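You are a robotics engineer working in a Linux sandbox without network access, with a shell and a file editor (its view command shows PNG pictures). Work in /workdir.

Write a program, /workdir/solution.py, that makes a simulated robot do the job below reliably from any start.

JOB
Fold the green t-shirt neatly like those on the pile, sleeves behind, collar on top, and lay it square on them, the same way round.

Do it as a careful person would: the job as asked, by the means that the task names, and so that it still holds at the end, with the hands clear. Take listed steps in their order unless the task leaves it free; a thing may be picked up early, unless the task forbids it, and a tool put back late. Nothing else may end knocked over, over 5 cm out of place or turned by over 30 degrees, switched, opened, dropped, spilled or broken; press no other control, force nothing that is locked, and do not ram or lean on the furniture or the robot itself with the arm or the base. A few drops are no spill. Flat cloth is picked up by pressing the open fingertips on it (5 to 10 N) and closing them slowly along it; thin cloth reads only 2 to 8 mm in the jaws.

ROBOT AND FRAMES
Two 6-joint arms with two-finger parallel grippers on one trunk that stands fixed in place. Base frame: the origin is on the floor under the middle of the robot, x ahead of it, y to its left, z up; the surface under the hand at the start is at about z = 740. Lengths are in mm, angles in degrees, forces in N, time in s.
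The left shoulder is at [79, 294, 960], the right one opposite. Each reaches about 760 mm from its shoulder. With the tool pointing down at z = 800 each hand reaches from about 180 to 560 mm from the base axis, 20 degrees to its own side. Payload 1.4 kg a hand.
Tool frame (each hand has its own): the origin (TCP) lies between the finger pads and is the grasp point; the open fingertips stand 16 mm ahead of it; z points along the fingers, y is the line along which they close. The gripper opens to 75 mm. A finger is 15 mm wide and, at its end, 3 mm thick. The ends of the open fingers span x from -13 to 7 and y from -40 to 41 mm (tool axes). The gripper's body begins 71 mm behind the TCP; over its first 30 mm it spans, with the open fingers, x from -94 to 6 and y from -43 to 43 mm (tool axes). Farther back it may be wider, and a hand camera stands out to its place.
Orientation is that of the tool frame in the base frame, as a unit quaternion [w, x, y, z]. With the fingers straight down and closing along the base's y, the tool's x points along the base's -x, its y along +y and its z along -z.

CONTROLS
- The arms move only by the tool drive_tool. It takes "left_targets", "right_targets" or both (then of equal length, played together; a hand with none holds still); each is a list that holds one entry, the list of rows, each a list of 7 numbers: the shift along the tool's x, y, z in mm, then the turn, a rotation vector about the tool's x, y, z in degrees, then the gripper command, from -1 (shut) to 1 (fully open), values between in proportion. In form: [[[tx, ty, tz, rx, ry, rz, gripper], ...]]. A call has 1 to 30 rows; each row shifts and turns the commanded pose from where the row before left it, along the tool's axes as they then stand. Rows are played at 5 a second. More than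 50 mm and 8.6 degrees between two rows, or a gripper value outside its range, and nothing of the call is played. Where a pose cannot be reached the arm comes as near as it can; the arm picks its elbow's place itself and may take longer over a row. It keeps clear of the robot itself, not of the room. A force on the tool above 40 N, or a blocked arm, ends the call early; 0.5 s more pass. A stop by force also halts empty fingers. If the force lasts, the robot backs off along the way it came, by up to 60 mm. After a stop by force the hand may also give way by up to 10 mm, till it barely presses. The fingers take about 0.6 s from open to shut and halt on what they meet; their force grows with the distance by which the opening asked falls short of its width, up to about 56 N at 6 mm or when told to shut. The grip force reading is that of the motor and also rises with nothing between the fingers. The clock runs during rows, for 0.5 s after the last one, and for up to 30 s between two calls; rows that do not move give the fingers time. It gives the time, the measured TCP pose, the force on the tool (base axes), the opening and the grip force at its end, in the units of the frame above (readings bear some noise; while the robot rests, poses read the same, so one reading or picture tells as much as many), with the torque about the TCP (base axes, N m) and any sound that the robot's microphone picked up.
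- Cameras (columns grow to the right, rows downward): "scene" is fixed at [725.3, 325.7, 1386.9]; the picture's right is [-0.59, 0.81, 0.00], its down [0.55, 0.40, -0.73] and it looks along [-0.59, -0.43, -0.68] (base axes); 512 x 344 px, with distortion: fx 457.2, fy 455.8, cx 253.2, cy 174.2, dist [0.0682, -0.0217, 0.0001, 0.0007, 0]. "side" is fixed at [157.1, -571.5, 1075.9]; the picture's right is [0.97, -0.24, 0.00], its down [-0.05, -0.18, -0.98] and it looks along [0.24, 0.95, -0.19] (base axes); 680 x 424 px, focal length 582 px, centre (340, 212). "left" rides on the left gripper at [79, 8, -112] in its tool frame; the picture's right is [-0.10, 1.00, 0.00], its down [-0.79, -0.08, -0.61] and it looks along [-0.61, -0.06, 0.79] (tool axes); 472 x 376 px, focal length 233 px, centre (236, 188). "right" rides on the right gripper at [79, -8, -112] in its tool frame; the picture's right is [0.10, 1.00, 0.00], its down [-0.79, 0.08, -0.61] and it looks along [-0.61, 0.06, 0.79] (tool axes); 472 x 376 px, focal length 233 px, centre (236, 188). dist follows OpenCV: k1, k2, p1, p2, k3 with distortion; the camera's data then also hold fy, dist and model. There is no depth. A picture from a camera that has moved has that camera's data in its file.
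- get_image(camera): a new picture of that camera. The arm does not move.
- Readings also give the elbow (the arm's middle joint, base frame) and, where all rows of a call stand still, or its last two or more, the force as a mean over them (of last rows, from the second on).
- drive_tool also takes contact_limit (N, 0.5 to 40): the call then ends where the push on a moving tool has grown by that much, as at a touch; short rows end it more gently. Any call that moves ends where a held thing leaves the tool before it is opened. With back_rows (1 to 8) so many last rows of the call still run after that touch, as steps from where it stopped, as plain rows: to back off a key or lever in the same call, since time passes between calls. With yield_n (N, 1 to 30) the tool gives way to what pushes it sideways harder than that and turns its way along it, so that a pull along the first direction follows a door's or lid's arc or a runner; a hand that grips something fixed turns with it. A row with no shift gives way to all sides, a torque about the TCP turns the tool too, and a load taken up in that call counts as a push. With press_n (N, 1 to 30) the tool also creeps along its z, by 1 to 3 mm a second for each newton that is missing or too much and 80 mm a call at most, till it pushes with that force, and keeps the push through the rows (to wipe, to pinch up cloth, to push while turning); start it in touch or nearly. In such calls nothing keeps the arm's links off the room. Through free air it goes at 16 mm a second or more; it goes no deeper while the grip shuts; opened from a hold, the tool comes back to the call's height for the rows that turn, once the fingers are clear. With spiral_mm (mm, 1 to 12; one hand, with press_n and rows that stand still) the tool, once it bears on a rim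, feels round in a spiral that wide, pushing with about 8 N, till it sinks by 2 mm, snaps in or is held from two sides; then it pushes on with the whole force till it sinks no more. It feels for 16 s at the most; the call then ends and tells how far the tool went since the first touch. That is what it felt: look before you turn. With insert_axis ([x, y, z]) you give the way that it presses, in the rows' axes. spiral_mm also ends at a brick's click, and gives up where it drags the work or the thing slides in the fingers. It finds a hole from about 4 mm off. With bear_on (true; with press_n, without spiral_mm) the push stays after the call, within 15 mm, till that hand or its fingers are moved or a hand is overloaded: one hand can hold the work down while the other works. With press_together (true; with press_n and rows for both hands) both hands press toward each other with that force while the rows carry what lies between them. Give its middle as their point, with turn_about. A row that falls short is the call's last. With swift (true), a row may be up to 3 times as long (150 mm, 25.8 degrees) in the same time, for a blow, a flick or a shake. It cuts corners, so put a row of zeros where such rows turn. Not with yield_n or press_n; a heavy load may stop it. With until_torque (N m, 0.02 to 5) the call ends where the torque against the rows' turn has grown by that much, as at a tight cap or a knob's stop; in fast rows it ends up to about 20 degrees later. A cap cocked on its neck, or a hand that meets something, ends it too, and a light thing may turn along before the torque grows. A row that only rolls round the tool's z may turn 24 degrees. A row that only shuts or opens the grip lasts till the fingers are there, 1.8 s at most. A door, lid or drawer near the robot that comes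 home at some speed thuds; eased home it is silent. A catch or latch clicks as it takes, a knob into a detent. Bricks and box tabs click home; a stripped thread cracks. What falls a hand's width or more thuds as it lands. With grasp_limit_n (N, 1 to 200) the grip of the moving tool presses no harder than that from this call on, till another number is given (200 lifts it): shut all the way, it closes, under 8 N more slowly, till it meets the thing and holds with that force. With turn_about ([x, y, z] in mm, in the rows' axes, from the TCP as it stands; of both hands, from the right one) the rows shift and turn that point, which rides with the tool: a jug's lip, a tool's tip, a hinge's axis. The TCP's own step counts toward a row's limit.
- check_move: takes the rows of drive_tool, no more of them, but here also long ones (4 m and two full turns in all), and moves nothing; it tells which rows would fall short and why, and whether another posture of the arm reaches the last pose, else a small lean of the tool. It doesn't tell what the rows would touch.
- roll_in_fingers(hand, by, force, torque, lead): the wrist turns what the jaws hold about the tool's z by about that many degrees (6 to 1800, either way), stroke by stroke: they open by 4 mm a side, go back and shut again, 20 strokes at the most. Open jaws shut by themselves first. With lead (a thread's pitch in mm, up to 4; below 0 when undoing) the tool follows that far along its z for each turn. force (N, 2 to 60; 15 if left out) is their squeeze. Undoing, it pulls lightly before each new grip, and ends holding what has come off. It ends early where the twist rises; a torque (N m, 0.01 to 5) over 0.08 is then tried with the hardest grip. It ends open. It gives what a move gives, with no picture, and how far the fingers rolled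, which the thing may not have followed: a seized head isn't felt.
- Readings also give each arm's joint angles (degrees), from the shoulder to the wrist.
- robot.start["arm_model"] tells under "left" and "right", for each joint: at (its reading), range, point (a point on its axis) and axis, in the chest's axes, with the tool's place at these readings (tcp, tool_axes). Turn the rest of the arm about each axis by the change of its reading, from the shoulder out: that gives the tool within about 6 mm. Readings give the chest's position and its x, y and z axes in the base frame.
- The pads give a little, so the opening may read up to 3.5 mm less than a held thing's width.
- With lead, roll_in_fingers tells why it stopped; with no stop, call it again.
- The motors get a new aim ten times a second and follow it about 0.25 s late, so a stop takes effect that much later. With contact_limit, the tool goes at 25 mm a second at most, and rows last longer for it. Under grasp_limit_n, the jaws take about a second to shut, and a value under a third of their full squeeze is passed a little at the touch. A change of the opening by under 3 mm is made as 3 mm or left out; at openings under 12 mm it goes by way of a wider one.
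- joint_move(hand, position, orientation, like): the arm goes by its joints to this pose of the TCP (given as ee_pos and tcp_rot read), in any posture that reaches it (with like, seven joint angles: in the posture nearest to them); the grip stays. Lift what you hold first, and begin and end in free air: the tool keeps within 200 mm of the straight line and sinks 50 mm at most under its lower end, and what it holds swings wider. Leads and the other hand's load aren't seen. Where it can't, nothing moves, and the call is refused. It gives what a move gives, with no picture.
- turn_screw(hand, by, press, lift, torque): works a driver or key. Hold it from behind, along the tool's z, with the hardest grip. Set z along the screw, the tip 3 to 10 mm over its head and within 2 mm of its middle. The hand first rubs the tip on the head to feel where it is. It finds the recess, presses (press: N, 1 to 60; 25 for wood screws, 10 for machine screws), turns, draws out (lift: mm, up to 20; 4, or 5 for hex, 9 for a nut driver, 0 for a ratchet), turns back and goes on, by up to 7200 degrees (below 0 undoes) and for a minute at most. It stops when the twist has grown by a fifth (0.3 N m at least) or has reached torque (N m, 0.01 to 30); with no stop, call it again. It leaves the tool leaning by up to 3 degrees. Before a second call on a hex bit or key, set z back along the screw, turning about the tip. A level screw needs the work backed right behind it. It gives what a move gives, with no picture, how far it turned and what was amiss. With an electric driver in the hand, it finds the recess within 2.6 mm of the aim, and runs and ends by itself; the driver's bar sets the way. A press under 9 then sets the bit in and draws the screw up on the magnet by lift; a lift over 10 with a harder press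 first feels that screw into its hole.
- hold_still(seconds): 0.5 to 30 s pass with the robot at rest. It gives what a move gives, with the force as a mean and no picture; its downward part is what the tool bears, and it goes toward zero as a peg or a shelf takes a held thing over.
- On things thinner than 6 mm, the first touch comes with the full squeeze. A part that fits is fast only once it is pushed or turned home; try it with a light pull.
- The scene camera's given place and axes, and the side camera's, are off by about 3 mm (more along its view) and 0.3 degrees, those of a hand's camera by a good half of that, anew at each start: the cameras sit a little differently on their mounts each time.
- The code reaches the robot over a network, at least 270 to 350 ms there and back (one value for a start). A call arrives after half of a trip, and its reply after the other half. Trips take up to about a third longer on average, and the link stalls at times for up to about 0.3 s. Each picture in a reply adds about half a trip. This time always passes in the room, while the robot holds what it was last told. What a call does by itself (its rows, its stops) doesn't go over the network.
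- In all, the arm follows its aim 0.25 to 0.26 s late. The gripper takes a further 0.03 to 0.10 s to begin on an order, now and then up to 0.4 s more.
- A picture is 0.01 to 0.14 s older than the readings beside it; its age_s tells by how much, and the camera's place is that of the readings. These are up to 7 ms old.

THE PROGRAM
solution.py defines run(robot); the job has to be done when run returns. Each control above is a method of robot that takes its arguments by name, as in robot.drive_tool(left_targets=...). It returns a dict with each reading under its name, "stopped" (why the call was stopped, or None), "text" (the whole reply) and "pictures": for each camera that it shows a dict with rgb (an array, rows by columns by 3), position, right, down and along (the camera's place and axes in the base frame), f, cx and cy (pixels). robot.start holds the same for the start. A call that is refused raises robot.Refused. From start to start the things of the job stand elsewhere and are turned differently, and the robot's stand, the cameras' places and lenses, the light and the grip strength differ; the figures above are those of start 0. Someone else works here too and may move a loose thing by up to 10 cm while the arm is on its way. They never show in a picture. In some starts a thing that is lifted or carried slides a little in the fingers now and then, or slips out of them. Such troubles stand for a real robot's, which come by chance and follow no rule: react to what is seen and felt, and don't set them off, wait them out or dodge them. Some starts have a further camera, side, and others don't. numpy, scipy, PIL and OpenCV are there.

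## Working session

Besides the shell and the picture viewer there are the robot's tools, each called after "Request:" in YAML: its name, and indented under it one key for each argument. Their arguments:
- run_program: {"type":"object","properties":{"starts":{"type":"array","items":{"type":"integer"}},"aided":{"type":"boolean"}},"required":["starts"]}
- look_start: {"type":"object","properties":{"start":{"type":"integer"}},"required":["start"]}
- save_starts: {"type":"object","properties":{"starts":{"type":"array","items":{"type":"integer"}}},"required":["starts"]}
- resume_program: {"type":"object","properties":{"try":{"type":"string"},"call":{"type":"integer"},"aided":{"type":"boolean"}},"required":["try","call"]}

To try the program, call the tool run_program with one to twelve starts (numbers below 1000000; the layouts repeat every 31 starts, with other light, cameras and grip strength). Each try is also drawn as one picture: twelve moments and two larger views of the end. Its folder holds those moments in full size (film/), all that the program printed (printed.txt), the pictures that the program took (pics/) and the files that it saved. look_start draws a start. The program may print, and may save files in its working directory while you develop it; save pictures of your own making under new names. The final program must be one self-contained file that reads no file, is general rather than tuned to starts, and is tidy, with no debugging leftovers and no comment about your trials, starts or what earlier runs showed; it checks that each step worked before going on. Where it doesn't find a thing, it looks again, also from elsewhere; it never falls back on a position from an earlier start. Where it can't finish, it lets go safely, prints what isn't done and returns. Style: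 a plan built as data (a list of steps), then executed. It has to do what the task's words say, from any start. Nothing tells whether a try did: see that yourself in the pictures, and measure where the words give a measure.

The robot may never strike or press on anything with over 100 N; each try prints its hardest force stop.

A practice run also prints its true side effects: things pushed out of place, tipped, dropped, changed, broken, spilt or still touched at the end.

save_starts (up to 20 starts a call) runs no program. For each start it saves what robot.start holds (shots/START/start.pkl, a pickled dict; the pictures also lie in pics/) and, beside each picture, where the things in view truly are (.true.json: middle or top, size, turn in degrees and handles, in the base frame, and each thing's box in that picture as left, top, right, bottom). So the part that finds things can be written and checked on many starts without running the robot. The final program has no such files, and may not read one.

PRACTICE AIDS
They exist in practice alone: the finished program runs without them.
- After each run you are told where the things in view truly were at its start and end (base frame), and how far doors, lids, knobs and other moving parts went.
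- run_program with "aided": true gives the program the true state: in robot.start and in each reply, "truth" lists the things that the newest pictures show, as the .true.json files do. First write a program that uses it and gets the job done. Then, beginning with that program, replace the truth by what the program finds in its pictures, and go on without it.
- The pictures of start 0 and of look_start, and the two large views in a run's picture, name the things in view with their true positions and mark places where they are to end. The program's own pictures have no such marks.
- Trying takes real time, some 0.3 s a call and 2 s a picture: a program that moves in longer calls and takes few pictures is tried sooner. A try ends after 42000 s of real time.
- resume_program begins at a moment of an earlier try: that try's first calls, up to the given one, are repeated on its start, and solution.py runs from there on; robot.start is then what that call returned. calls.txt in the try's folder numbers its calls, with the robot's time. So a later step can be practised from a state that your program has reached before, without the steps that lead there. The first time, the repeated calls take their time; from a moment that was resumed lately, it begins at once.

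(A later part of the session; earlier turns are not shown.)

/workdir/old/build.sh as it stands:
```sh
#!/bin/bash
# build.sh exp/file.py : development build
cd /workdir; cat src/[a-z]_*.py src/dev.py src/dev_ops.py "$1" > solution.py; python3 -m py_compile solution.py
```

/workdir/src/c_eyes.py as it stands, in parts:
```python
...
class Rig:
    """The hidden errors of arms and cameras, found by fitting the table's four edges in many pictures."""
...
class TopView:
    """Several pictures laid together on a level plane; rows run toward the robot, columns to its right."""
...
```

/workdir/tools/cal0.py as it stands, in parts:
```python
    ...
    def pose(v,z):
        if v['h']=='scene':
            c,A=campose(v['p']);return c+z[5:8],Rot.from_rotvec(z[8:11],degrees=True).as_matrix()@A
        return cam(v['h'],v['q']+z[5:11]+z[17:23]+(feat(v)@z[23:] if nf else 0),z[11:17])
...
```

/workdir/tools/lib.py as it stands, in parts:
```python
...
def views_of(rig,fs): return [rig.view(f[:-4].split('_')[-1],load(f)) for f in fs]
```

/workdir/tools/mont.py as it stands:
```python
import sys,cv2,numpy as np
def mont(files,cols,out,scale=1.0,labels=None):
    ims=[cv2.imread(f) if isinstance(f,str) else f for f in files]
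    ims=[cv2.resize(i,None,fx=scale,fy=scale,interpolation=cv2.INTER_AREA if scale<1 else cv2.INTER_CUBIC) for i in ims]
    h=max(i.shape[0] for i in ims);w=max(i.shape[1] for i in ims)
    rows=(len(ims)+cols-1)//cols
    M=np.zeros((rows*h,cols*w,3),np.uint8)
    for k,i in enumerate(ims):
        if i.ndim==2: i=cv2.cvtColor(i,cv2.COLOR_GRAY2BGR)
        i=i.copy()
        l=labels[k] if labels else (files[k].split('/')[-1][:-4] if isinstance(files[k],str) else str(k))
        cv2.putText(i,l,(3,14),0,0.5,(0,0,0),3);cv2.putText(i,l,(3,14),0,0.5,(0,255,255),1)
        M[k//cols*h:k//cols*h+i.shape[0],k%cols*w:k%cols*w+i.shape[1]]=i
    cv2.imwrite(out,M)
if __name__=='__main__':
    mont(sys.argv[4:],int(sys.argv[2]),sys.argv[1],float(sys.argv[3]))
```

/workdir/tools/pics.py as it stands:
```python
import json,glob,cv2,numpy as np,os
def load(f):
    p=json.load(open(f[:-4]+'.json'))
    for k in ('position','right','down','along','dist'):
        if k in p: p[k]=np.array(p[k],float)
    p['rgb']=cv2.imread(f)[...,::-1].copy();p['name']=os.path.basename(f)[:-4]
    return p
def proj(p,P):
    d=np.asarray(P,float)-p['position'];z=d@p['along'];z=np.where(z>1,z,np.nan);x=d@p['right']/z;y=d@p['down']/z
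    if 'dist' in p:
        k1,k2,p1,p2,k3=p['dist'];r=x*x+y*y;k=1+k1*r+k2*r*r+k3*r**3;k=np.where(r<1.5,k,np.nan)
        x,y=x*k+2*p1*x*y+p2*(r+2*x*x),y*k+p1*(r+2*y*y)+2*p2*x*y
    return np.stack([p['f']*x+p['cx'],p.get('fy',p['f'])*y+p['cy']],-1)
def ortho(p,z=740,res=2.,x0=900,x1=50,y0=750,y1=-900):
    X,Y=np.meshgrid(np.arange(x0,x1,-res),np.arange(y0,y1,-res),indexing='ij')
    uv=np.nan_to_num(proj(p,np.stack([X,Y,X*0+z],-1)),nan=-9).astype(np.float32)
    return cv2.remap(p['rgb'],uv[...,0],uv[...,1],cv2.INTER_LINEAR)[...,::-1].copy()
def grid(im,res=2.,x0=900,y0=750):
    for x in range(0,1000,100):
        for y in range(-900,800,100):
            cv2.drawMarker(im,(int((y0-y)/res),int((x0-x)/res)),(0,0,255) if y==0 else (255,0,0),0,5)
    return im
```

```bash
cd /workdir && cat src/dev.py tools/build.sh
```

```text
# ---- development tracer
import os, re, time, glob, pickle, signal, traceback
class Watchdog(BaseException): pass
def _bark(*a): raise Watchdog()
DRY = os.getcwd().startswith('/tmp/dry'); _T0 = time.time(); WALL = 14000; LAST = 99; FIRST = None; SNAP = True
START = int((re.findall(r'start(\d+)', os.getcwd()) or [-1])[-1])
np.set_printoptions(precision=1, suppress=True, linewidth=200)
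_log = open('log.txt', 'a'); _calls = [0]; _n = [0]; STEP = ['']; NOTE = []
def log(*a): print(*a, file=_log, flush=True)
def note(*a): log('#', *a); NOTE.append(' '.join(map(str, a)))
def rnd(x): return np.round(np.asarray(x, float)).astype(int).tolist()
class Counting:
    def __init__(s, r): s._r = r; s.start = r.start; s.Refused = r.Refused
    def __getattr__(s, k):
        f = getattr(s._r, k)
        def g(**kw):
            if time.time() - _T0 > WALL: raise Watchdog()
            _calls[0] += 1; r = f(**kw); s.clock = r.get('clock', getattr(s, 'clock', 0)); return r
        return g
_play = Arms.play
def _traced(self, paths, **kw):
    n = max(map(len, paths.values())); g = lambda h, i: (paths[h][min(i, len(paths[h]) - 1)] if h in paths else self.sent[h])[:2]
    c = min(apart(g('left', i), g('right', i)) for i in range(n)); sl = min(float(slack(h, *w[:2])) for h in paths for w in paths[h])
    low = min(w[0][2] for p in paths.values() for w in p); x = min(w[0][0] for p in paths.values() for w in p)
    self0 = {h: self.sent[h][0][2] for h in paths}
    t = time.time(); want = {h: p[-1] for h, p in paths.items()}; ok = _play(self, paths, **kw)
    odd = [l for l in self.reply['text'].split('\n') if l and not l.startswith(('left_', 'right_', 'chest', 'clock')) and 'joints allow' not in l]
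    log('c%d %.0fs r%.0f n%d' % (_calls[0], self.reply['clock'], time.time() - t, n), [o[:130] for o in odd] or '', 'NEAR %d' % c if c < 152 else '', 'SLACK %.0f' % sl if sl < -.5 else '', 'LOWX %d' % x if x < 228 and low < 900 else '', 'DIP %d' % low if kw.get('swift') and low < min(min(self0[h], want[h][0][2]) for h in paths) - 5 and low < 900 else '',
        *['| %s %s l%d e%s F%s g%.1f' % (h[0], rnd(self.at(h)[0]), np.degrees(np.arccos(-self.at(h)[1][2, 2])), rnd(self.read(h)[0] - want[h][0]), rnd(self.force(h)), self.gap(h)) for h in paths] if low < 1000 or not kw.get('swift') else [])
    if odd and not DRY: NOTE.append('c%d %s' % (_calls[0], odd[0][:70]))
    return ok
Arms.play = _traced
_haul = Hands.haul
def _snapped(self, tracks):
    try: _haul(self, tracks)
    finally:
        if SNAP and not DRY and len(tracks) == 2 and self.at('left')[0][2] > 1100: self.robot.get_image(camera='scene')
Hands.haul = _snapped
def paint(views, z=TABLE_Z + 3):
    T = TopView; rows, cols = np.indices(T.SHAPE, dtype=np.float32); grid = np.stack([T.X0 - T.CELL * rows, T.Y0 - T.CELL * cols, np.full_like(rows, z)], -1)
    colour = np.zeros(T.SHAPE + (3,), np.float32); total = np.zeros(T.SHAPE, np.float32)
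    for v in views:
        uv = v.project(grid); w, g, y = v.classes(); inner = cv2.distanceTransform(np.pad(np.uint8(v.unblocked()), 1), cv2.DIST_L2, 3)[1:-1, 1:-1]
        L = cv2.remap(np.dstack([w | g | y, np.minimum(inner / 10, 1)]).astype(np.float32), uv, None, cv2.INTER_LINEAR)
        ray = grid - np.float32(v.pose[0]); far = np.linalg.norm(ray, axis=-1); weight = L[..., 1] * (np.abs(ray[..., 2]) / far) ** 6 * (2.2 * v.f[0] / far) ** 2
        level = np.median(v.rgb[w], axis=0) if w.sum() > 500 else np.median(v.rgb, axis=(0, 1))
        rgb = cv2.remap(v.rgb, uv, None, cv2.INTER_CUBIC) * np.float32([190, 150, 105] / (level + 1))
        sharp = np.float32(weight ** 6 * (.02 + ndi.maximum_filter(L[..., 0], 9)) ** 3); colour += rgb * sharp[..., None]; total += sharp
    return np.ascontiguousarray(np.uint8(np.clip(colour / (total[..., None] + 1e-30), 0, 255))[..., ::-1])
_pictures = Job.pictures; _pending = []
def flush(job):
    for name, V in _pending:
        z = job.pile_z + 8 if name.endswith(('stack', 'return_pile')) else TABLE_Z + 3
        cv2.imwrite(name + '.png', paint(V, z)); top = TopView(V, job.rig.table, z)
        np.savez_compressed(name, cloth=top.cloth, print=top.print, seen=top.seen, calls=[v.call for v in V])
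    _pending.clear()
def _kept(self, postures, hands=HANDS):
    V = _pictures(self, postures, hands)
    if len(V) < 18 and not DRY:
        _pending.append(('top%02d_%s' % (_n[0], STEP[0]), V)); _n[0] += 1
    return V
Job.pictures = _kept
_look = Arms.look
def _numbered(self, cam): v = _look(self, cam); v.call = _calls[0]; return v
Arms.look = _numbered
def brief(o): return '%s %.0f L%.0f W%.0f neck%.0f fill%.2f' % (rnd(o.origin), o.heading, o.length, o.width, o.neck, o.fill)
def watch(cls, name, tell):
    f = getattr(cls, name)
    def g(self, *a, **k):
        r = f(self, *a, **k); tell(self, r, *a); return r
    g.__name__ = name; setattr(cls, name, g)
    for steps in (PLAN, CLOSING): steps[:] = [tuple(g if x is f else x for x in s) for s in steps]
watch(Job, 'see_pile', lambda j, r: log('pile', brief(r)))
watch(Job, 'see_strip', lambda j, r: log('strip', brief(r), rnd([r.edges(a) for a in (25, 310, r.length - 70)])))
watch(Job, 'see_packet', lambda j, r: log('packet', brief(r), rnd([r.edges(a) for a in (25, 180, r.length - 70)])))
watch(Body, '__init__', lambda b, r, blob: log('body', rnd(b.origin), round(b.heading), 'fit %.2f area %.2f' % (b.fit, blob.area / 480 / 679)))
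watch(Body, 'collar_peak', lambda b, r, blob: log('peak', rnd(b.local(r))))
watch(Heap, '__init__', lambda h, r, blob: log('heap', rnd([h.tip, h.shoulder, h.hem]), round(h.axis), 'reach', round(reach('right', h.shoulder)), 'area', round(blob.area)))
watch(Hands, 'stretch', lambda h, r, *a: note('span', round(r)))
watch(Hands, 'pinch', lambda h, r, g, *a: log('pinched', [(k, rnd(v[0]), round(yaw_of(v[1])), rnd(h.tips(k)[:2] - v[0]), h.gap(k)) for k, v in g.items()]))
watch(Rig, 'fit', lambda g, r, *a: log('fit %.2f' % r, g.x))
_attempt = attempt
def attempt(job, action):
    def traced(j):
        try: return action(j)
        except Trouble as e: note(action.__name__, type(e).__name__, e); raise
    if not action.__name__.startswith('see_'): STEP[0] = action.__name__; log('==', STEP[0])
    try: return _attempt(job, traced)
    finally: flush(job)
def pack(o): return (type(o).__name__, o.__dict__) if isinstance(o, Frame) else o
def unpack(o):
    if isinstance(o, tuple) and o[0] in ('Frame', 'Oblong'):
        r = object.__new__(globals()[o[0]]); r.__dict__.update(o[1]); return r
    return o
def save(job, k):
    h = job.hands
    pickle.dump(dict(k=k, call=_calls[0], clock=h.robot.clock, n=_n[0], rig=job.rig.__dict__, sent=h.sent, grip=h.grip, reply={k: v for k, v in h.reply.items() if k != 'pictures'},
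                     job={k: pack(v) for k, v in job.__dict__.items() if k not in ('rig', 'hands', 'views')}), open('step%d.pkl' % k, 'wb'))
    pickle.dump(job.rig.__dict__, open('rig.pkl', 'wb')); log('CHECKPOINT', k, 'call', _calls[0], 'wall', int(time.time() - _T0))
def restore(robot):
    for f in sorted(glob.glob('/workdir/runs/*_start%d/step*.pkl' % START))[::-1]:
        s = pickle.load(open(f, 'rb'))
        if abs(s['clock'] - robot.start['clock']) < .25: break
    else: raise SystemExit('no checkpoint')
    job = Job.__new__(Job); job.rig = Rig.__new__(Rig); job.rig.__dict__.update(s['rig']); robot.start = s['reply']; job.hands = Hands(robot, job.rig)
    job.hands.sent, job.hands.grip, job.views = s['sent'], s['grip'], None; job.__dict__.update({k: unpack(v) for k, v in s['job'].items()})
    _calls[0], _n[0] = s['call'], s['n']; robot.clock = s['clock']; log('resumed', f); return job, s['k']
def run(robot):
    try: signal.signal(signal.SIGPROF, _bark); signal.setitimer(signal.ITIMER_PROF, 500, 5)
    except Exception as e: log('no watchdog', e)
    try:
        robot = Counting(robot); job, first = restore(robot) if robot.start['clock'] > 1 else (Job(robot), 0)
        for k, step in list(enumerate(PLAN))[first:LAST]:
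            if not execute(job, [step]): break
            save(job, k + 1)
            if step[1].__name__ == 'fold_sides': note('strip', brief(Oblong(job.see_shirt(), -90)))
            if step[1].__name__ == 'fold_across': note('packet', brief(job.packet))
        if LAST > len(PLAN): execute(job, CLOSING)
        if job.home: note('home', rnd(job.pile.origin - job.home.origin), round(job.pile.heading - job.home.heading))
    except BaseException:
        log(traceback.format_exc()); print(traceback.format_exc()[-400:])
    finally:
        try: signal.setitimer(signal.ITIMER_PROF, 0)
        except Exception: pass
    log('wall', int(time.time() - _T0)); print('; '.join(NOTE)[-420:])
#!/bin/bash
# build.sh final | build.sh 'python lines for the dev build' [exp file]
cd /workdir
if [ "$1" = final ]; then cat src/[a-z]_*.py > solution.py; else (cat src/[a-z]_*.py src/dev.py; echo "$1"; [ -n "$2" ] && cat "$2") > solution.py; fi
python3 -m py_compile solution.py
```

```bash
cd /workdir && ls runs | tail -30; for s in 349 322; do echo "=== $s"; ls runs/029_start$s; cat runs/029_start$s/log.txt | cut -c1-220 | tail -45; done; cat tools/lib.py tools/tv.py
```

```text
014_start0
015_start4
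016_start0
017_start0
018_start0
019_start0
020_start0
021_start0
022_start0
023_start0
024_start0
025_start0
026_start0
027_start0
028_start310
028_start311
028_start312
028_start313
028_start314
028_start315
028_start316
028_start317
028_start318
028_start319
028_start320
028_start321
029_start322
029_start323
029_start341
029_start349
=== 349
calls.txt
film
film.png
log.txt
pics
printed.txt
rig.pkl
solution.py
step1.pkl
step2.pkl
step3.pkl
top00_calibrate.npz
top00_calibrate.png
top01_spread.npz
top01_spread.png
top02_spread.npz
top02_spread.png
== draw_heap_near
pile [457, -510] 17 L348 W275 neck8 fill0.97
heap [[475, -228], [373, 193], [214, 46]] 113 reach 584 area 82028
pile [457, -510] 17 L348 W275 neck8 fill0.97
heap [[475, -228], [373, 193], [214, 46]] 113 reach 584 area 82028
CHECKPOINT 3 call 45 wall 44
== spread
pile [457, -510] 17 L348 W275 neck8 fill0.97
heap [[475, -228], [373, 193], [214, 46]] 113 reach 584 area 82028
c46 44s r3 n2     
c47 47s r2 n9      | r [370, 163, 863] l24 e[-2, -4, 4] F[-4, -4, 0] g59.9
# spread Again the cloth has been moved
c49 50s r2 n10      | l [345, 398, 1085] l11 e[2, 2, 1] F[3, 3, 3] g75.0 | r [368, -395, 1085] l15 e[6, 0, -2] F[4, -3, 4] g75.0
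c50 52s r1 n3     
c52 54s r1 n5     
c55 56s r1 n3     
c58 58s r1 n3     
c61 61s r1 n3     
c64 64s r1 n5     
c67 67s r2 n5     
c70 69s r1 n3     
pile [456, -510] 17 L347 W275 neck6 fill0.97
heap [[478, -226], [375, 193], [216, 44]] 114 reach 585 area 81860
c73 73s r2 n4     
c74 76s r2 n9      | r [372, 163, 863] l24 e[-3, -4, 4] F[-8, -11, -1] g59.9
# spread Again the cloth has been moved
c76 79s r2 n10      | l [345, 394, 1085] l10 e[2, -2, 0] F[4, 2, 4] g75.0 | r [368, -396, 1084] l14 e[6, -1, -2] F[7, -2, 5] g75.0
c77 80s r1 n3     
c79 83s r1 n5     
c82 85s r1 n3     
c85 87s r1 n3     
c88 90s r1 n3     
c91 92s r1 n5     
c94 95s r1 n5     
c97 98s r1 n3     
pile [456, -510] 17 L347 W276 neck7 fill0.97
heap [[477, -228], [373, 193], [216, 45]] 114 reach 584 area 81760
c100 102s r2 n4     
c101 104s r2 n9      | r [371, 162, 862] l24 e[-2, -5, 3] F[-8, -12, -1] g59.9
# spread Again the cloth has been moved
c103 109s r3 n10      | l [343, 395, 1085] l10 e[0, -1, 0] F[2, 0, 1] g75.0 | r [367, -396, 1083] l14 e[5, -1, -3] F[6, -3, 4] g75.0
== return_pile
== let_go
c104 110s r1 n1     
wall 113
=== 322
calls.txt
film
film.png
log.txt
pics
printed.txt
rig.pkl
solution.py
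step1.pkl
step2.pkl
step3.pkl
top00_calibrate.npz
top00_calibrate.png
top01_spread.npz
top01_spread.png
top02_spread.npz
top02_spread.png
== draw_heap_near
pile [485, -416] -18 L344 W274 neck4 fill0.97
heap [[461, -210], [443, 210], [253, 95]] 103 reach 638 area 80564
pile [485, -416] -18 L344 W274 neck4 fill0.97
heap [[461, -210], [443, 210], [253, 95]] 103 reach 638 area 80564
CHECKPOINT 3 call 45 wall 46
== spread
pile [485, -416] -18 L344 W274 neck4 fill0.97
heap [[461, -210], [443, 210], [253, 95]] 103 reach 638 area 80564
c46 46s r3 n2     
c47 49s r2 n9      | r [435, 180, 861] l34 e[-1, -4, 3] F[-11, -12, -2] g60.0
# spread Again the cloth has been moved
c49 53s r2 n10      | l [362, 397, 1085] l14 e[1, 1, -4] F[3, 3, 3] g75.0 | r [371, -400, 1089] l17 e[3, -1, 0] F[2, 0, 2] g75.0
c50 54s r1 n3     
c52 57s r2 n5     
c55 59s r1 n3     
c58 62s r1 n3     
c61 65s r1 n3     
c64 68s r2 n5     
c67 71s r1 n5     
c70 73s r1 n3     
pile [484, -415] -19 L343 W275 neck6 fill0.98
heap [[462, -210], [443, 210], [252, 92]] 103 reach 637 area 80020
c73 77s r2 n4     
c74 80s r2 n9      | r [436, 180, 860] l34 e[0, -3, 2] F[-11, -12, -2] g60.0
# spread Again the cloth has been moved
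c76 83s r2 n10      | l [364, 401, 1090] l14 e[3, 5, 2] F[4, 1, 4] g75.0 | r [369, -401, 1094] l17 e[1, -2, 4] F[1, -1, 1] g75.0
c77 85s r1 n3     
c79 87s r1 n5     
c82 90s r1 n3     
c85 92s r1 n3     
c88 95s r1 n3     
c91 98s r1 n5     
c94 101s r1 n5     
c97 104s r1 n3     
pile [484, -416] -19 L343 W275 neck5 fill0.98
heap [[463, -210], [441, 211], [252, 92]] 103 reach 637 area 80096
c100 107s r2 n4     
c101 110s r2 n9      | r [434, 177, 861] l34 e[-1, -8, 3] F[-7, -9, -1] g60.0
# spread Again the cloth has been moved
c103 115s r3 n10      | l [370, 395, 1085] l14 e[8, -1, -4] F[4, 2, 4] g75.0 | r [373, -403, 1088] l17 e[4, -5, -1] F[4, -2, 6] g75.0
== return_pile
== let_go
c104 116s r1 n1     
wall 117
import sys,glob,pickle,json,os,time
sys.path.insert(0,'/workdir/tools')
from pics import load
from mont import mont
for _f in sorted(glob.glob('/workdir/src/[a-z]_*.py')): exec(compile(open(_f).read(),_f,'exec'))
np.set_printoptions(precision=2,suppress=True,linewidth=200)
def start_of(n): return pickle.load(open(f'/workdir/shots/{n%31}/start.pkl','rb'))
def views_of(rig,fs): return [rig.view(f[:-4].split('_')[-1],load(f)) for f in fs]
"""tv.py out cols scale crop(r0:r1:c0:c1|-) files... : montage of top views with the cloth mask's outline"""
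import sys,cv2,numpy as np
sys.path.insert(0,'/workdir/tools')
from mont import mont
r0,r1,c0,c1=map(int,sys.argv[4].split(':')) if sys.argv[4]!='-' else (40,420,60,760)
ims=[];fs=[f for f in sys.argv[5:] if f.endswith('.png')]
for f in fs: ims.append(cv2.imread(f)[r0:r1,c0:c1])
mont(ims,int(sys.argv[2]),sys.argv[1],float(sys.argv[3]),[f.split('start')[1][:-4] for f in fs])
```

```bash
cd /workdir && for s in 323; do echo "=== $s"; ls runs/029_start$s; cat runs/029_start$s/log.txt | grep -v '^c[0-9]* [0-9]*s r[0-9]* n[0-9]* *$' | cut -c1-260 | tail -120; done
```

```text
=== 323
calls.txt
film
film.png
log.txt
pics
printed.txt
rig.pkl
solution.py
step1.pkl
step2.pkl
step3.pkl
step4.pkl
step5.pkl
step6.pkl
step7.pkl
top00_calibrate.npz
top00_calibrate.png
top01_draw_heap_near.npz
top01_draw_heap_near.png
top02_spread.npz
top02_spread.png
top03_fold_sides.npz
top03_fold_sides.png
top04_fold_sides.npz
top04_fold_sides.png
top05_fold_across.npz
top05_fold_across.png
top06_fetch_pile.npz
top06_fetch_pile.png
top07_fetch_pile.npz
top07_fetch_pile.png
top08_stack.npz
top08_stack.png
top09_stack.npz
top09_stack.png
top10_stack.npz
top10_stack.png
top11_return_pile.npz
top11_return_pile.png
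top12_return_pile.npz
top12_return_pile.png
top13_return_pile.npz
top13_return_pile.png
pile [484, -453] 14 L351 W278 neck4 fill0.97
c164 228s r2 n7      | r [483, -452, 903] l0 e[-1, 1, 6] F[-13, 3, -3] g74.7
c166 230s r1 n4      | r [485, -455, 812] l0 e[1, -2, 7] F[2, 0, 2] g74.7
c167 231s r1 n1      | r [486, -455, 799] l0 e[2, -2, 7] F[-4, 2, 2] g74.7
c168 233s r1 n1      | r [487, -455, 795] l1 e[4, -2, 14] F[5, -2, 5] g74.7
c169 234s r2 n1      | r [488, -456, 793] l1 e[4, -2, 25] F[0, 0, 8] g74.7
c170 238s r7 n19      | r [451, -230, 796] l6 e[22, -31, 29] F[7, -6, 12] g74.1
c171 240s r2 n2      | r [439, -198, 796] l6 e[28, -27, 30] F[7, -5, 13] g74.1
c172 241s r2 n1      | r [438, -198, 796] l7 e[33, -24, 30] F[7, -4, 13] g74.1
c173 242s r2 n4      | r [430, -204, 852] l1 e[-4, -2, -11] F[-3, 0, -3] g74.7
c174 244s r2 n7      | r [310, -592, 1053] l13 e[0, -2, -10] F[1, -4, 0] g74.7
pile [444, -204] 10 L349 W277 neck2 fill0.98
c189 259s r1 n6      | r [442, -204, 901] l0 e[-2, 1, 5] F[-5, -1, 0] g74.7
c191 262s r1 n4      | r [444, -204, 808] l0 e[0, 0, 5] F[0, 0, 2] g74.7
c192 263s r1 n1      | r [445, -204, 797] l0 e[1, 1, 6] F[0, -1, 3] g74.7
c193 264s r2 n1      | r [447, -204, 794] l1 e[3, 1, 15] F[0, 1, 7] g74.7
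c194 265s r2 n1      | r [447, -204, 792] l1 e[3, 1, 25] F[-3, -1, 12] g74.7
c195 267s r3 n7      | r [446, -201, 792] l3 e[16, -1, 26] F[4, -2, 13] g74.7
c196 268s r2 n1      | r [445, -201, 793] l5 e[29, -3, 27] F[6, -3, 12] g74.4
c197 269s r2 n1      | r [442, -200, 793] l8 e[39, -3, 28] F[6, -3, 12] g74.4
c198 271s r2 n4      | r [430, -204, 852] l1 e[-4, -5, -10] F[-1, 0, -4] g74.7
c199 273s r2 n7      | r [309, -590, 1054] l13 e[-1, -1, -9] F[-3, 5, -6] g74.7
pile [444, -204] 10 L350 W277 neck2 fill0.97
c214 288s r1 n6      | r [443, -205, 900] l0 e[-1, 0, 6] F[-2, 0, 1] g74.7
c216 290s r1 n4      | r [445, -204, 807] l0 e[1, 0, 4] F[1, 0, 2] g74.7
c217 291s r1 n1      | r [446, -204, 797] l0 e[1, 1, 7] F[1, 1, 4] g74.7
c218 292s r2 n1      | r [448, -204, 794] l1 e[3, 1, 15] F[2, 1, 6] g74.7
c219 293s r2 n1      | r [448, -204, 792] l1 e[4, 1, 26] F[-2, 0, 10] g74.7
c220 296s r4 n7      | r [447, -202, 792] l3 e[18, -2, 27] F[5, -1, 12] g74.7
c221 297s r2 n1      | r [445, -201, 793] l6 e[30, -3, 28] F[7, -3, 12] g74.4
c222 298s r2 n1      | r [443, -200, 793] l8 e[42, -4, 29] F[6, -4, 12] g74.4
c223 299s r2 n4      | r [430, -205, 852] l1 e[-4, -6, -10] F[1, 0, -2] g74.7
CHECKPOINT 7 call 223 wall 2082
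== stack
c224 303s r3 n7      | r [310, -592, 1054] l12 e[0, -3, -10] F[0, -1, -3] g74.7
pile [444, -204] 10 L350 W277 neck2 fill0.97
c238 318s r3 n11      | l [251, 249, 858] l27 e[2, 1, -1] F[5, 0, 2] g56.7 | r [265, 76, 861] l28 e[0, 1, 2] F[1, 4, 1] g55.8
c240 320s r6 n3      | l [253, 248, 769] l28 e[3, 0, 1] F[1, 1, 3] g56.7 | r [265, 77, 773] l28 e[1, 2, 5] F[-1, 0, 2] g55.8
c241 321s r24 n10 ['  SLACK -4   | l [250, 249, 762] l28 e[-12, -1, 11] F[0, 0, 5] g52.4 | r [268, 82, 769] l30 e[-12, 8, 19] F[1, 1, 1] g40.6
c242 323s r31 n4 ['  SLACK -2   | l [248, 249, 766] l28 e[1, 0, -2] F[3, 1, -3] g56.7 | r [266, 78, 769] l29 e[2, 6, 1] F[1, 3, -2] g56.4
c243 324s r24 n10 ['  SLACK -5   | l [247, 249, 762] l28 e[-16, -1, 14] F[-2, 0, 2] g56.4 | r [267, 80, 769] l29 e[-13, 6, 22] F[1, 2, 0] g48.4
c244 326s r28 n4 ['  SLACK -2   | l [247, 249, 767] l28 e[0, 0, -1] F[3, 1, -3] g56.7 | r [267, 80, 769] l29 e[3, 7, 1] F[2, 3, -1] g56.4
c245 327s r26 n10 ['  SLACK -7   | l [248, 248, 762] l28 e[-15, -2, 17] F[2, 1, 2] g56.4 | r [267, 81, 769] l29 e[-13, 7, 25] F[1, 1, 0] g48.4
c246 329s r31 n4 ['  SLACK -2   | l [243, 248, 766] l27 e[-4, -1, -3] F[-2, -1, -2] g56.7 | r [267, 79, 769] l29 e[3, 7, 1] F[1, 3, -2] g56.4
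# stack Again the fingers did not get hold of the cloth
c247 331s r20 n4 ['     | l [239, 249, 870] l31 e[-3, 0, -5] F[1, 0, -3] g74.7 | r [265, 76, 870] l31 e[-2, -4, -9] F[0, 0, -4] g75.0
c248 334s r2 n11 ['     | l [364, 396, 1089] l16 e[0, -4, 1] F[-5, -2, -6] g74.7 | r [354, -394, 1083] l12 e[1, 2, -5] F[-3, 1, -6] g75.0
c249 335s r1 n3 ['    
c251 337s r1 n5 ['    
c254 340s r1 n3 ['    
c257 342s r1 n3 ['    
c260 345s r1 n3 ['    
c263 348s r1 n5 ['    
c266 350s r2 n5 ['    
c269 353s r1 n3 ['    
pile [444, -204] 10 L348 W278 neck2 fill0.98
c272 358s r3 n11 ['     | l [249, 249, 861] l27 e[-1, 0, 2] F[3, -2, 1] g56.7 | r [264, 75, 865] l28 e[0, 0, 6] F[2, 2, 2] g56.1
c274 360s r4 n3 ['     | l [251, 249, 771] l27 e[1, 1, 3] F[0, 0, 3] g56.7 | r [265, 76, 775] l28 e[0, 2, 7] F[0, -1, 4] g56.1
c275 362s r25 n10 ['  SLACK -4   | l [244, 249, 760] l27 e[-20, 0, 10] F[0, 0, 6] g43.4 | r [269, 83, 769] l30 e[-12, 8, 19] F[1, 2, 1] g40.0
c276 364s r26 n4 ['  SLACK -2   | l [248, 249, 768] l27 e[-1, 1, 0] F[3, 2, -5] g56.4 | r [266, 79, 769] l29 e[1, 6, 1] F[0, 0, -2] g56.1
c277 365s r19 n10 ['  SLACK -5   | l [249, 248, 762] l27 e[-16, -1, 14] F[-1, 0, 2] g56.4 | r [267, 80, 769] l29 e[-14, 5, 22] F[0, 1, 1] g48.0
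c278 367s r21 n4 ['  SLACK -2   | l [246, 249, 766] l27 e[-3, 1, -2] F[1, 1, -3] g56.4 | r [267, 79, 769] l29 e[2, 6, 1] F[2, 3, 0] g56.1
c279 368s r17 n10 ['  SLACK -7   | l [247, 248, 761] l27 e[-17, -2, 17] F[3, 3, -1] g48.4 | r [267, 80, 769] l29 e[-14, 6, 25] F[0, 1, 0] g48.0
c280 370s r20 n4 ['  SLACK -2   | l [251, 248, 767] l28 e[2, 0, -1] F[2, 2, -3] g56.7 | r [267, 80, 769] l29 e[2, 7, 1] F[2, 3, -2] g56.1
# stack Again the fingers did not get hold of the cloth
c281 371s r15 n3 ['     | l [248, 249, 871] l32 e[-2, 1, -6] F[-1, -2, -4] g74.7 | r [265, 77, 871] l30 e[-1, -2, -8] F[-2, -2, -3] g75.0
c282 375s r2 n11 ['     | l [363, 397, 1090] l16 e[-1, -3, 2] F[-5, -4, -7] g74.7 | r [356, -394, 1085] l12 e[3, 2, -2] F[0, 1, -2] g75.0
c283 376s r1 n3 ['    
c285 378s r1 n5 ['    
c288 381s r1 n3 ['    
c291 384s r1 n3 ['    
c294 386s r1 n3 ['    
c297 389s r1 n5 ['    
c300 392s r1 n5 ['    
c303 394s r1 n3 ['    
pile [444, -204] 10 L349 W278 neck2 fill0.97
c306 399s r3 n11 ['     | l [252, 249, 860] l27 e[2, 0, 1] F[4, 0, 2] g56.7 | r [266, 76, 865] l28 e[1, 2, 6] F[1, 1, 2] g56.1
c308 401s r4 n3 ['     | l [255, 249, 771] l27 e[5, 1, 3] F[0, -2, 4] g56.7 | r [265, 77, 775] l28 e[0, 2, 7] F[0, 0, 3] g56.1
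c309 403s r22 n10 ['  SLACK -4   | l [244, 249, 760] l28 e[-17, -1, 10] F[-2, 2, 5] g40.3 | r [270, 82, 769] l30 e[-11, 8, 19] F[0, 0, 2] g40.0
c310 405s r23 n4 ['  SLACK -2   | l [245, 249, 766] l27 e[0, 1, -3] F[4, 0, -4] g56.4 | r [269, 80, 769] l29 e[5, 8, 2] F[4, 5, -2] g56.1
c311 406s r13 n10 ['  SLACK -5   | l [247, 248, 762] l27 e[-14, -1, 14] F[0, 1, 3] g56.1 | r [271, 80, 769] l29 e[-10, 6, 23] F[0, 0, 0] g48.0
c312 408s r21 n4 ['  SLACK -2   | l [244, 248, 767] l27 e[-1, 0, -1] F[1, 0, -4] g56.4 | r [270, 80, 769] l29 e[5, 7, 1] F[3, 4, -3] g56.1
c313 409s r16 n10 ['  SLACK -7   | l [249, 248, 762] l28 e[-12, -1, 18] F[-1, 0, 2] g56.4 | r [270, 81, 769] l30 e[-11, 7, 25] F[1, 0, 0] g48.0
c314 411s r19 n4 ['  SLACK -2   | l [244, 249, 767] l28 e[-1, 1, -1] F[2, 1, -3] g56.4 | r [270, 79, 769] l29 e[5, 6, 1] F[2, 4, -2] g56.1
# stack Again the fingers did not get hold of the cloth
c315 415s r37 n4 ['     | l [241, 250, 873] l31 e[-3, 1, -4] F[-1, -1, -3] g75.0 | r [268, 76, 870] l31 e[-2, -3, -9] F[-3, -3, -2] g75.0
c316 418s r2 n11 ['     | l [366, 396, 1086] l15 e[2, -4, -2] F[-5, -4, -7] g75.0 | r [355, -393, 1082] l12 e[2, 2, -6] F[-4, 1, -4] g75.0
== return_pile
c317 420s r1 n3 ['    
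c319 422s r1 n5 ['    
c322 425s r1 n3 ['    
c325 428s r1 n3 ['    
c328 430s r1 n3 ['    
pile [444, -204] 10 L349 W277 neck2 fill0.98
c331 433s r1 n2 ['    
c332 436s r2 n11 ['     | r [409, -20, 880] l17 e[-2, -3, 4] F[-2, -2, 0] g75.0
c333 438s r6 n5 ['     | r [411, -15, 764] l21 e[0, 3, 7] F[-1, -2, 2] g75.0
c334 440s r18 n10 ['     | r [443, -215, 760] l22 e[-1, 4, 2] F[4, 4, 2] g75.0
c335 442s r1 n4 ['     | r [435, -178, 869] l22 e[-2, -4, -7] F[-1, -1, -2] g75.0
c336 445s r2 n11 ['     | r [311, -591, 1058] l12 e[1, -2, -6] F[3, -5, 1] g75.0
c338 448s r1 n5 ['    
c341 450s r1 n3 ['    
c344 453s r1 n3 ['    
c347 455s r1 n3 ['    
pile [469, -367] 10 L349 W276 neck5 fill0.98
c350 458s r1 n2 ['    
c351 461s r2 n12 ['     | r [437, -180, 882] l21 e[2, 0, 5] F[0, -1, 2] g75.0
c352 463s r1 n5 ['     | r [437, -179, 762] l21 e[2, 2, 5] F[0, 0, 2] g75.0
c353 465s r3 n8 ['     | r [455, -298, 759] l22 e[1, 4, 2] F[4, 3, 0] g75.0
c354 467s r2 n4 ['     | r [441, -261, 869] l22 e[-3, -3, -8] F[2, 0, -3] g75.0
c355 470s r2 n11 ['     | r [313, -590, 1056] l12 e[3, -1, -8] F[-5, 5, -6] g75.0
c357 472s r1 n5 ['    
c360 475s r1 n3 ['    
c363 477s r1 n3 ['    
c366 480s r1 n3 ['    
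pile [483, -450] 14 L352 W275 neck5 fill0.97
== let_go
c369 486s r2 n5 ['    
# home [-1, 3] 1
wall 2717
```

```bash
cd /workdir && sed -n '238,247p' runs/029_start323/calls.txt | cut -c1-400; cat runs/029_start323/printed.txt | tail -5 | cut -c1-600; echo; grep -n "== stack" -A22 runs/029_start341/log.txt | cut -c1-260; cat exp/e16*.py | head -90
```

```text
238 317.5 s drive_tool
239 317.9 s get_image
240 319.6 s drive_tool
241 321.1 s drive_tool
242 322.8 s drive_tool
243 324.2 s drive_tool
244 325.8 s drive_tool
245 327.3 s drive_tool
246 328.9 s drive_tool
247 330.6 s drive_tool
Not done: lay the shirt on the pile (the fingers did not get hold of the cloth).
e hardest at 70 N; c352 stops so far: 9, the hardest at 70 N; c353 stops so far: 9, the hardest at 70 N; c354 stops so far: 9, the hardest at 70 N; c355 stops so far: 9, the hardest at 70 N; c357 stops so far: 9, the hardest at 70 N; c360 stops so far: 9, the hardest at 70 N; c363 stops so far: 9, the hardest at 70 N; c366 stops so far: 9, the hardest at 70 N; c369 stops so far: 9, the hardest at 70 N; home [-1, 3] 1

156:== stack
157-pile [459, -193] 6 L349 W276 neck2 fill0.97
158-c187 269s r3 n11      | l [264, 256, 859] l27 e[1, 3, -1] F[3, 0, 2] g56.0 | r [255, 79, 865] l28 e[1, 1, 6] F[2, 1, 3] g55.8
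159-c189 271s r6 n3      | l [267, 253, 770] l28 e[5, 0, 2] F[-2, 1, 4] g56.0 | r [255, 81, 775] l29 e[0, 3, 7] F[0, 0, 2] g55.8
160-c190 273s r19 n10 ['  SLACK -3   | l [265, 254, 763] l28 e[-9, 1, 13] F[0, 1, 2] g56.0 | r [255, 81, 765] l29 e[-15, 5, 15] F[0, 0, 0] g47.9
161-c191 274s r25 n4 ['  SLACK -3   | l [263, 253, 769] l28 e[5, 0, 1] F[3, 1, -4] g56.0 | r [253, 77, 766] l28 e[-1, 1, -2] F[0, 1, -3] g55.8
162-c192 276s r25 n10 ['  SLACK -5   | l [260, 253, 762] l28 e[-14, 1, 15] F[-1, 0, 2] g48.1 | r [255, 81, 764] l29 e[-15, 6, 17] F[-1, 1, 2] g47.9
163-c193 277s r29 n4 ['  SLACK -3   | l [261, 253, 768] l28 e[3, 0, 0] F[3, 3, -2] g56.0 | r [255, 77, 765] l28 e[1, 1, -3] F[1, 3, -3] g55.8
164-c194 279s r26 n10 ['  SLACK -6   | l [259, 252, 763] l28 e[-15, 0, 19] F[-1, 1, 3] g48.1 | r [256, 80, 764] l29 e[-14, 4, 20] F[0, 0, 0] g47.9
165-c195 281s r26 n4 ['  SLACK -3   | l [258, 252, 766] l28 e[0, -1, -2] F[1, -1, -4] g56.0 | r [256, 79, 765] l28 e[3, 2, -3] F[2, 3, -3] g55.8
166-# stack Again the fingers did not get hold of the cloth
167-c196 282s r19 n3 ['     | l [252, 253, 870] l31 e[-6, 0, -6] F[-1, -2, -2] g75.1 | r [256, 74, 867] l24 e[0, -4, -8] F[-2, -6, -1] g74.9
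168-c197 285s r2 n11 ['     | l [371, 388, 1092] l17 e[-1, -5, 0] F[-5, -3, -6] g75.1 | r [360, -400, 1080] l14 e[1, 3, -6] F[-2, 1, -5] g74.9
169-c198 287s r1 n3 ['    
170-c200 289s r1 n5 ['    
171-c203 292s r1 n3 ['    
172-c206 294s r1 n3 ['    
173-c209 297s r1 n3 ['    
174-c212 300s r1 n5 ['    
175-c215 304s r1 n5 ['    
176-c218 306s r1 n3 ['    
177-pile [459, -192] 6 L348 W276 neck2 fill0.97
178-c221 311s r3 n11 ['     | l [262, 253, 860] l27 e[0, -1, 1] F[4, -1, 1] g56.0 | r [255, 80, 865] l28 e[1, 1, 6] F[1, 2, 2] g55.8
@guarded
def run(robot):
    WALL[0]=2400
    d=Dev(robot,'023_start0');a=d.a
    a.posture({'left':[-25,5,75,84,90,60]});c=pile(d)
    slide(d,c,np.array([420,-225,8.]));c=pile(d)
    if DRY: c=np.array([430,-240,8.])
    d.yaw={'left':-90,'right':90};d.head0=0;D=176
    R={h:turn([0,-1,0],8)@tool(d.yaw[h],20) for h in HANDS}
    P=lambda h,x,z,g:(np.array([x,126+SIGN[h]*D/2,z])-TIP*R[h][:,2],R[h],g)
    a.move({h:[P(h,289,850,.5)] for h in HANDS},75,swift=True)
    a.move({h:[P(h,289,z,.5) for z in (785,760,748,736)] for h in HANDS});d.snap('left','right')
    a.move({h:[P(h,289+16*t,736,.5-1.5*min(t,1)) for t in np.arange(1,10)/8] for h in HANDS});d.snap('left','right')
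    D+=4
    pair(d,[(320,126,830,0),(470,70,1050,0)],D);d.snap()
    u=compass(c[2]);at=lambda s,z:(*(c[:2]+s*u),z,c[2])
    pair(d,[(540,-40,1170,4),at(175,1180)],D);d.snap();d.truth()
    pair(d,[at(160,1115),at(-125,840),at(-160,817)],D);d.snap()
    d.release(HANDS,g=0);d.top();pile(d)
```

```bash
cd /workdir && python3 - <<'E'
import sys; sys.path.insert(0,'tools')
from lib import *
ims=[]
for s in (349,322):
    d=f'runs/029_start{s}'
    rig=Rig.__new__(Rig); rig.__dict__.update(pickle.load(open(d+'/rig.pkl','rb')))
    fs=sorted(glob.glob(d+'/pics/*.png')); 
    print([os.path.basename(f) for f in fs[28:36]])
    z=np.load(d+'/top00_calibrate.npz'); 
    f=[f for f in fs if 'right' in f]
    import re
    hov=fs[30]
    for hov in fs[29:36]:
        v=views_of(rig,[hov])[0]
        if v.pose[0][2]<1010 and v.name=='right': break
    print(hov, v.pose[0])
    now=TopView([v],rig.table)
    im=np.zeros(TopView.SHAPE+(3,),np.uint8); im[...,1]=z['cloth']*200; im[...,2]=now.cloth*200; im[...,0]=now.seen*120
    ims+=[cv2.resize(v.rgb[...,::-1],(472,376)), im[100:430,150:564]]
mont([cv2.resize(i,(472,376)) for i in ims],2,'v/a.png',1.0)
E
```

```text
['043_right.png', '046_left.png', '047_right.png', '049_left.png', '050_right.png', '051_scene.png', '055_right.png', '059_right.png']
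runs/029_start349/pics/055_right.png [320.    56.62 932.62]
['044_right.png', '046_left.png', '047_right.png', '050_left.png', '051_right.png', '052_scene.png', '056_right.png', '060_right.png']
runs/029_start322/pics/056_right.png [360.13  75.3  909.1 ]
```

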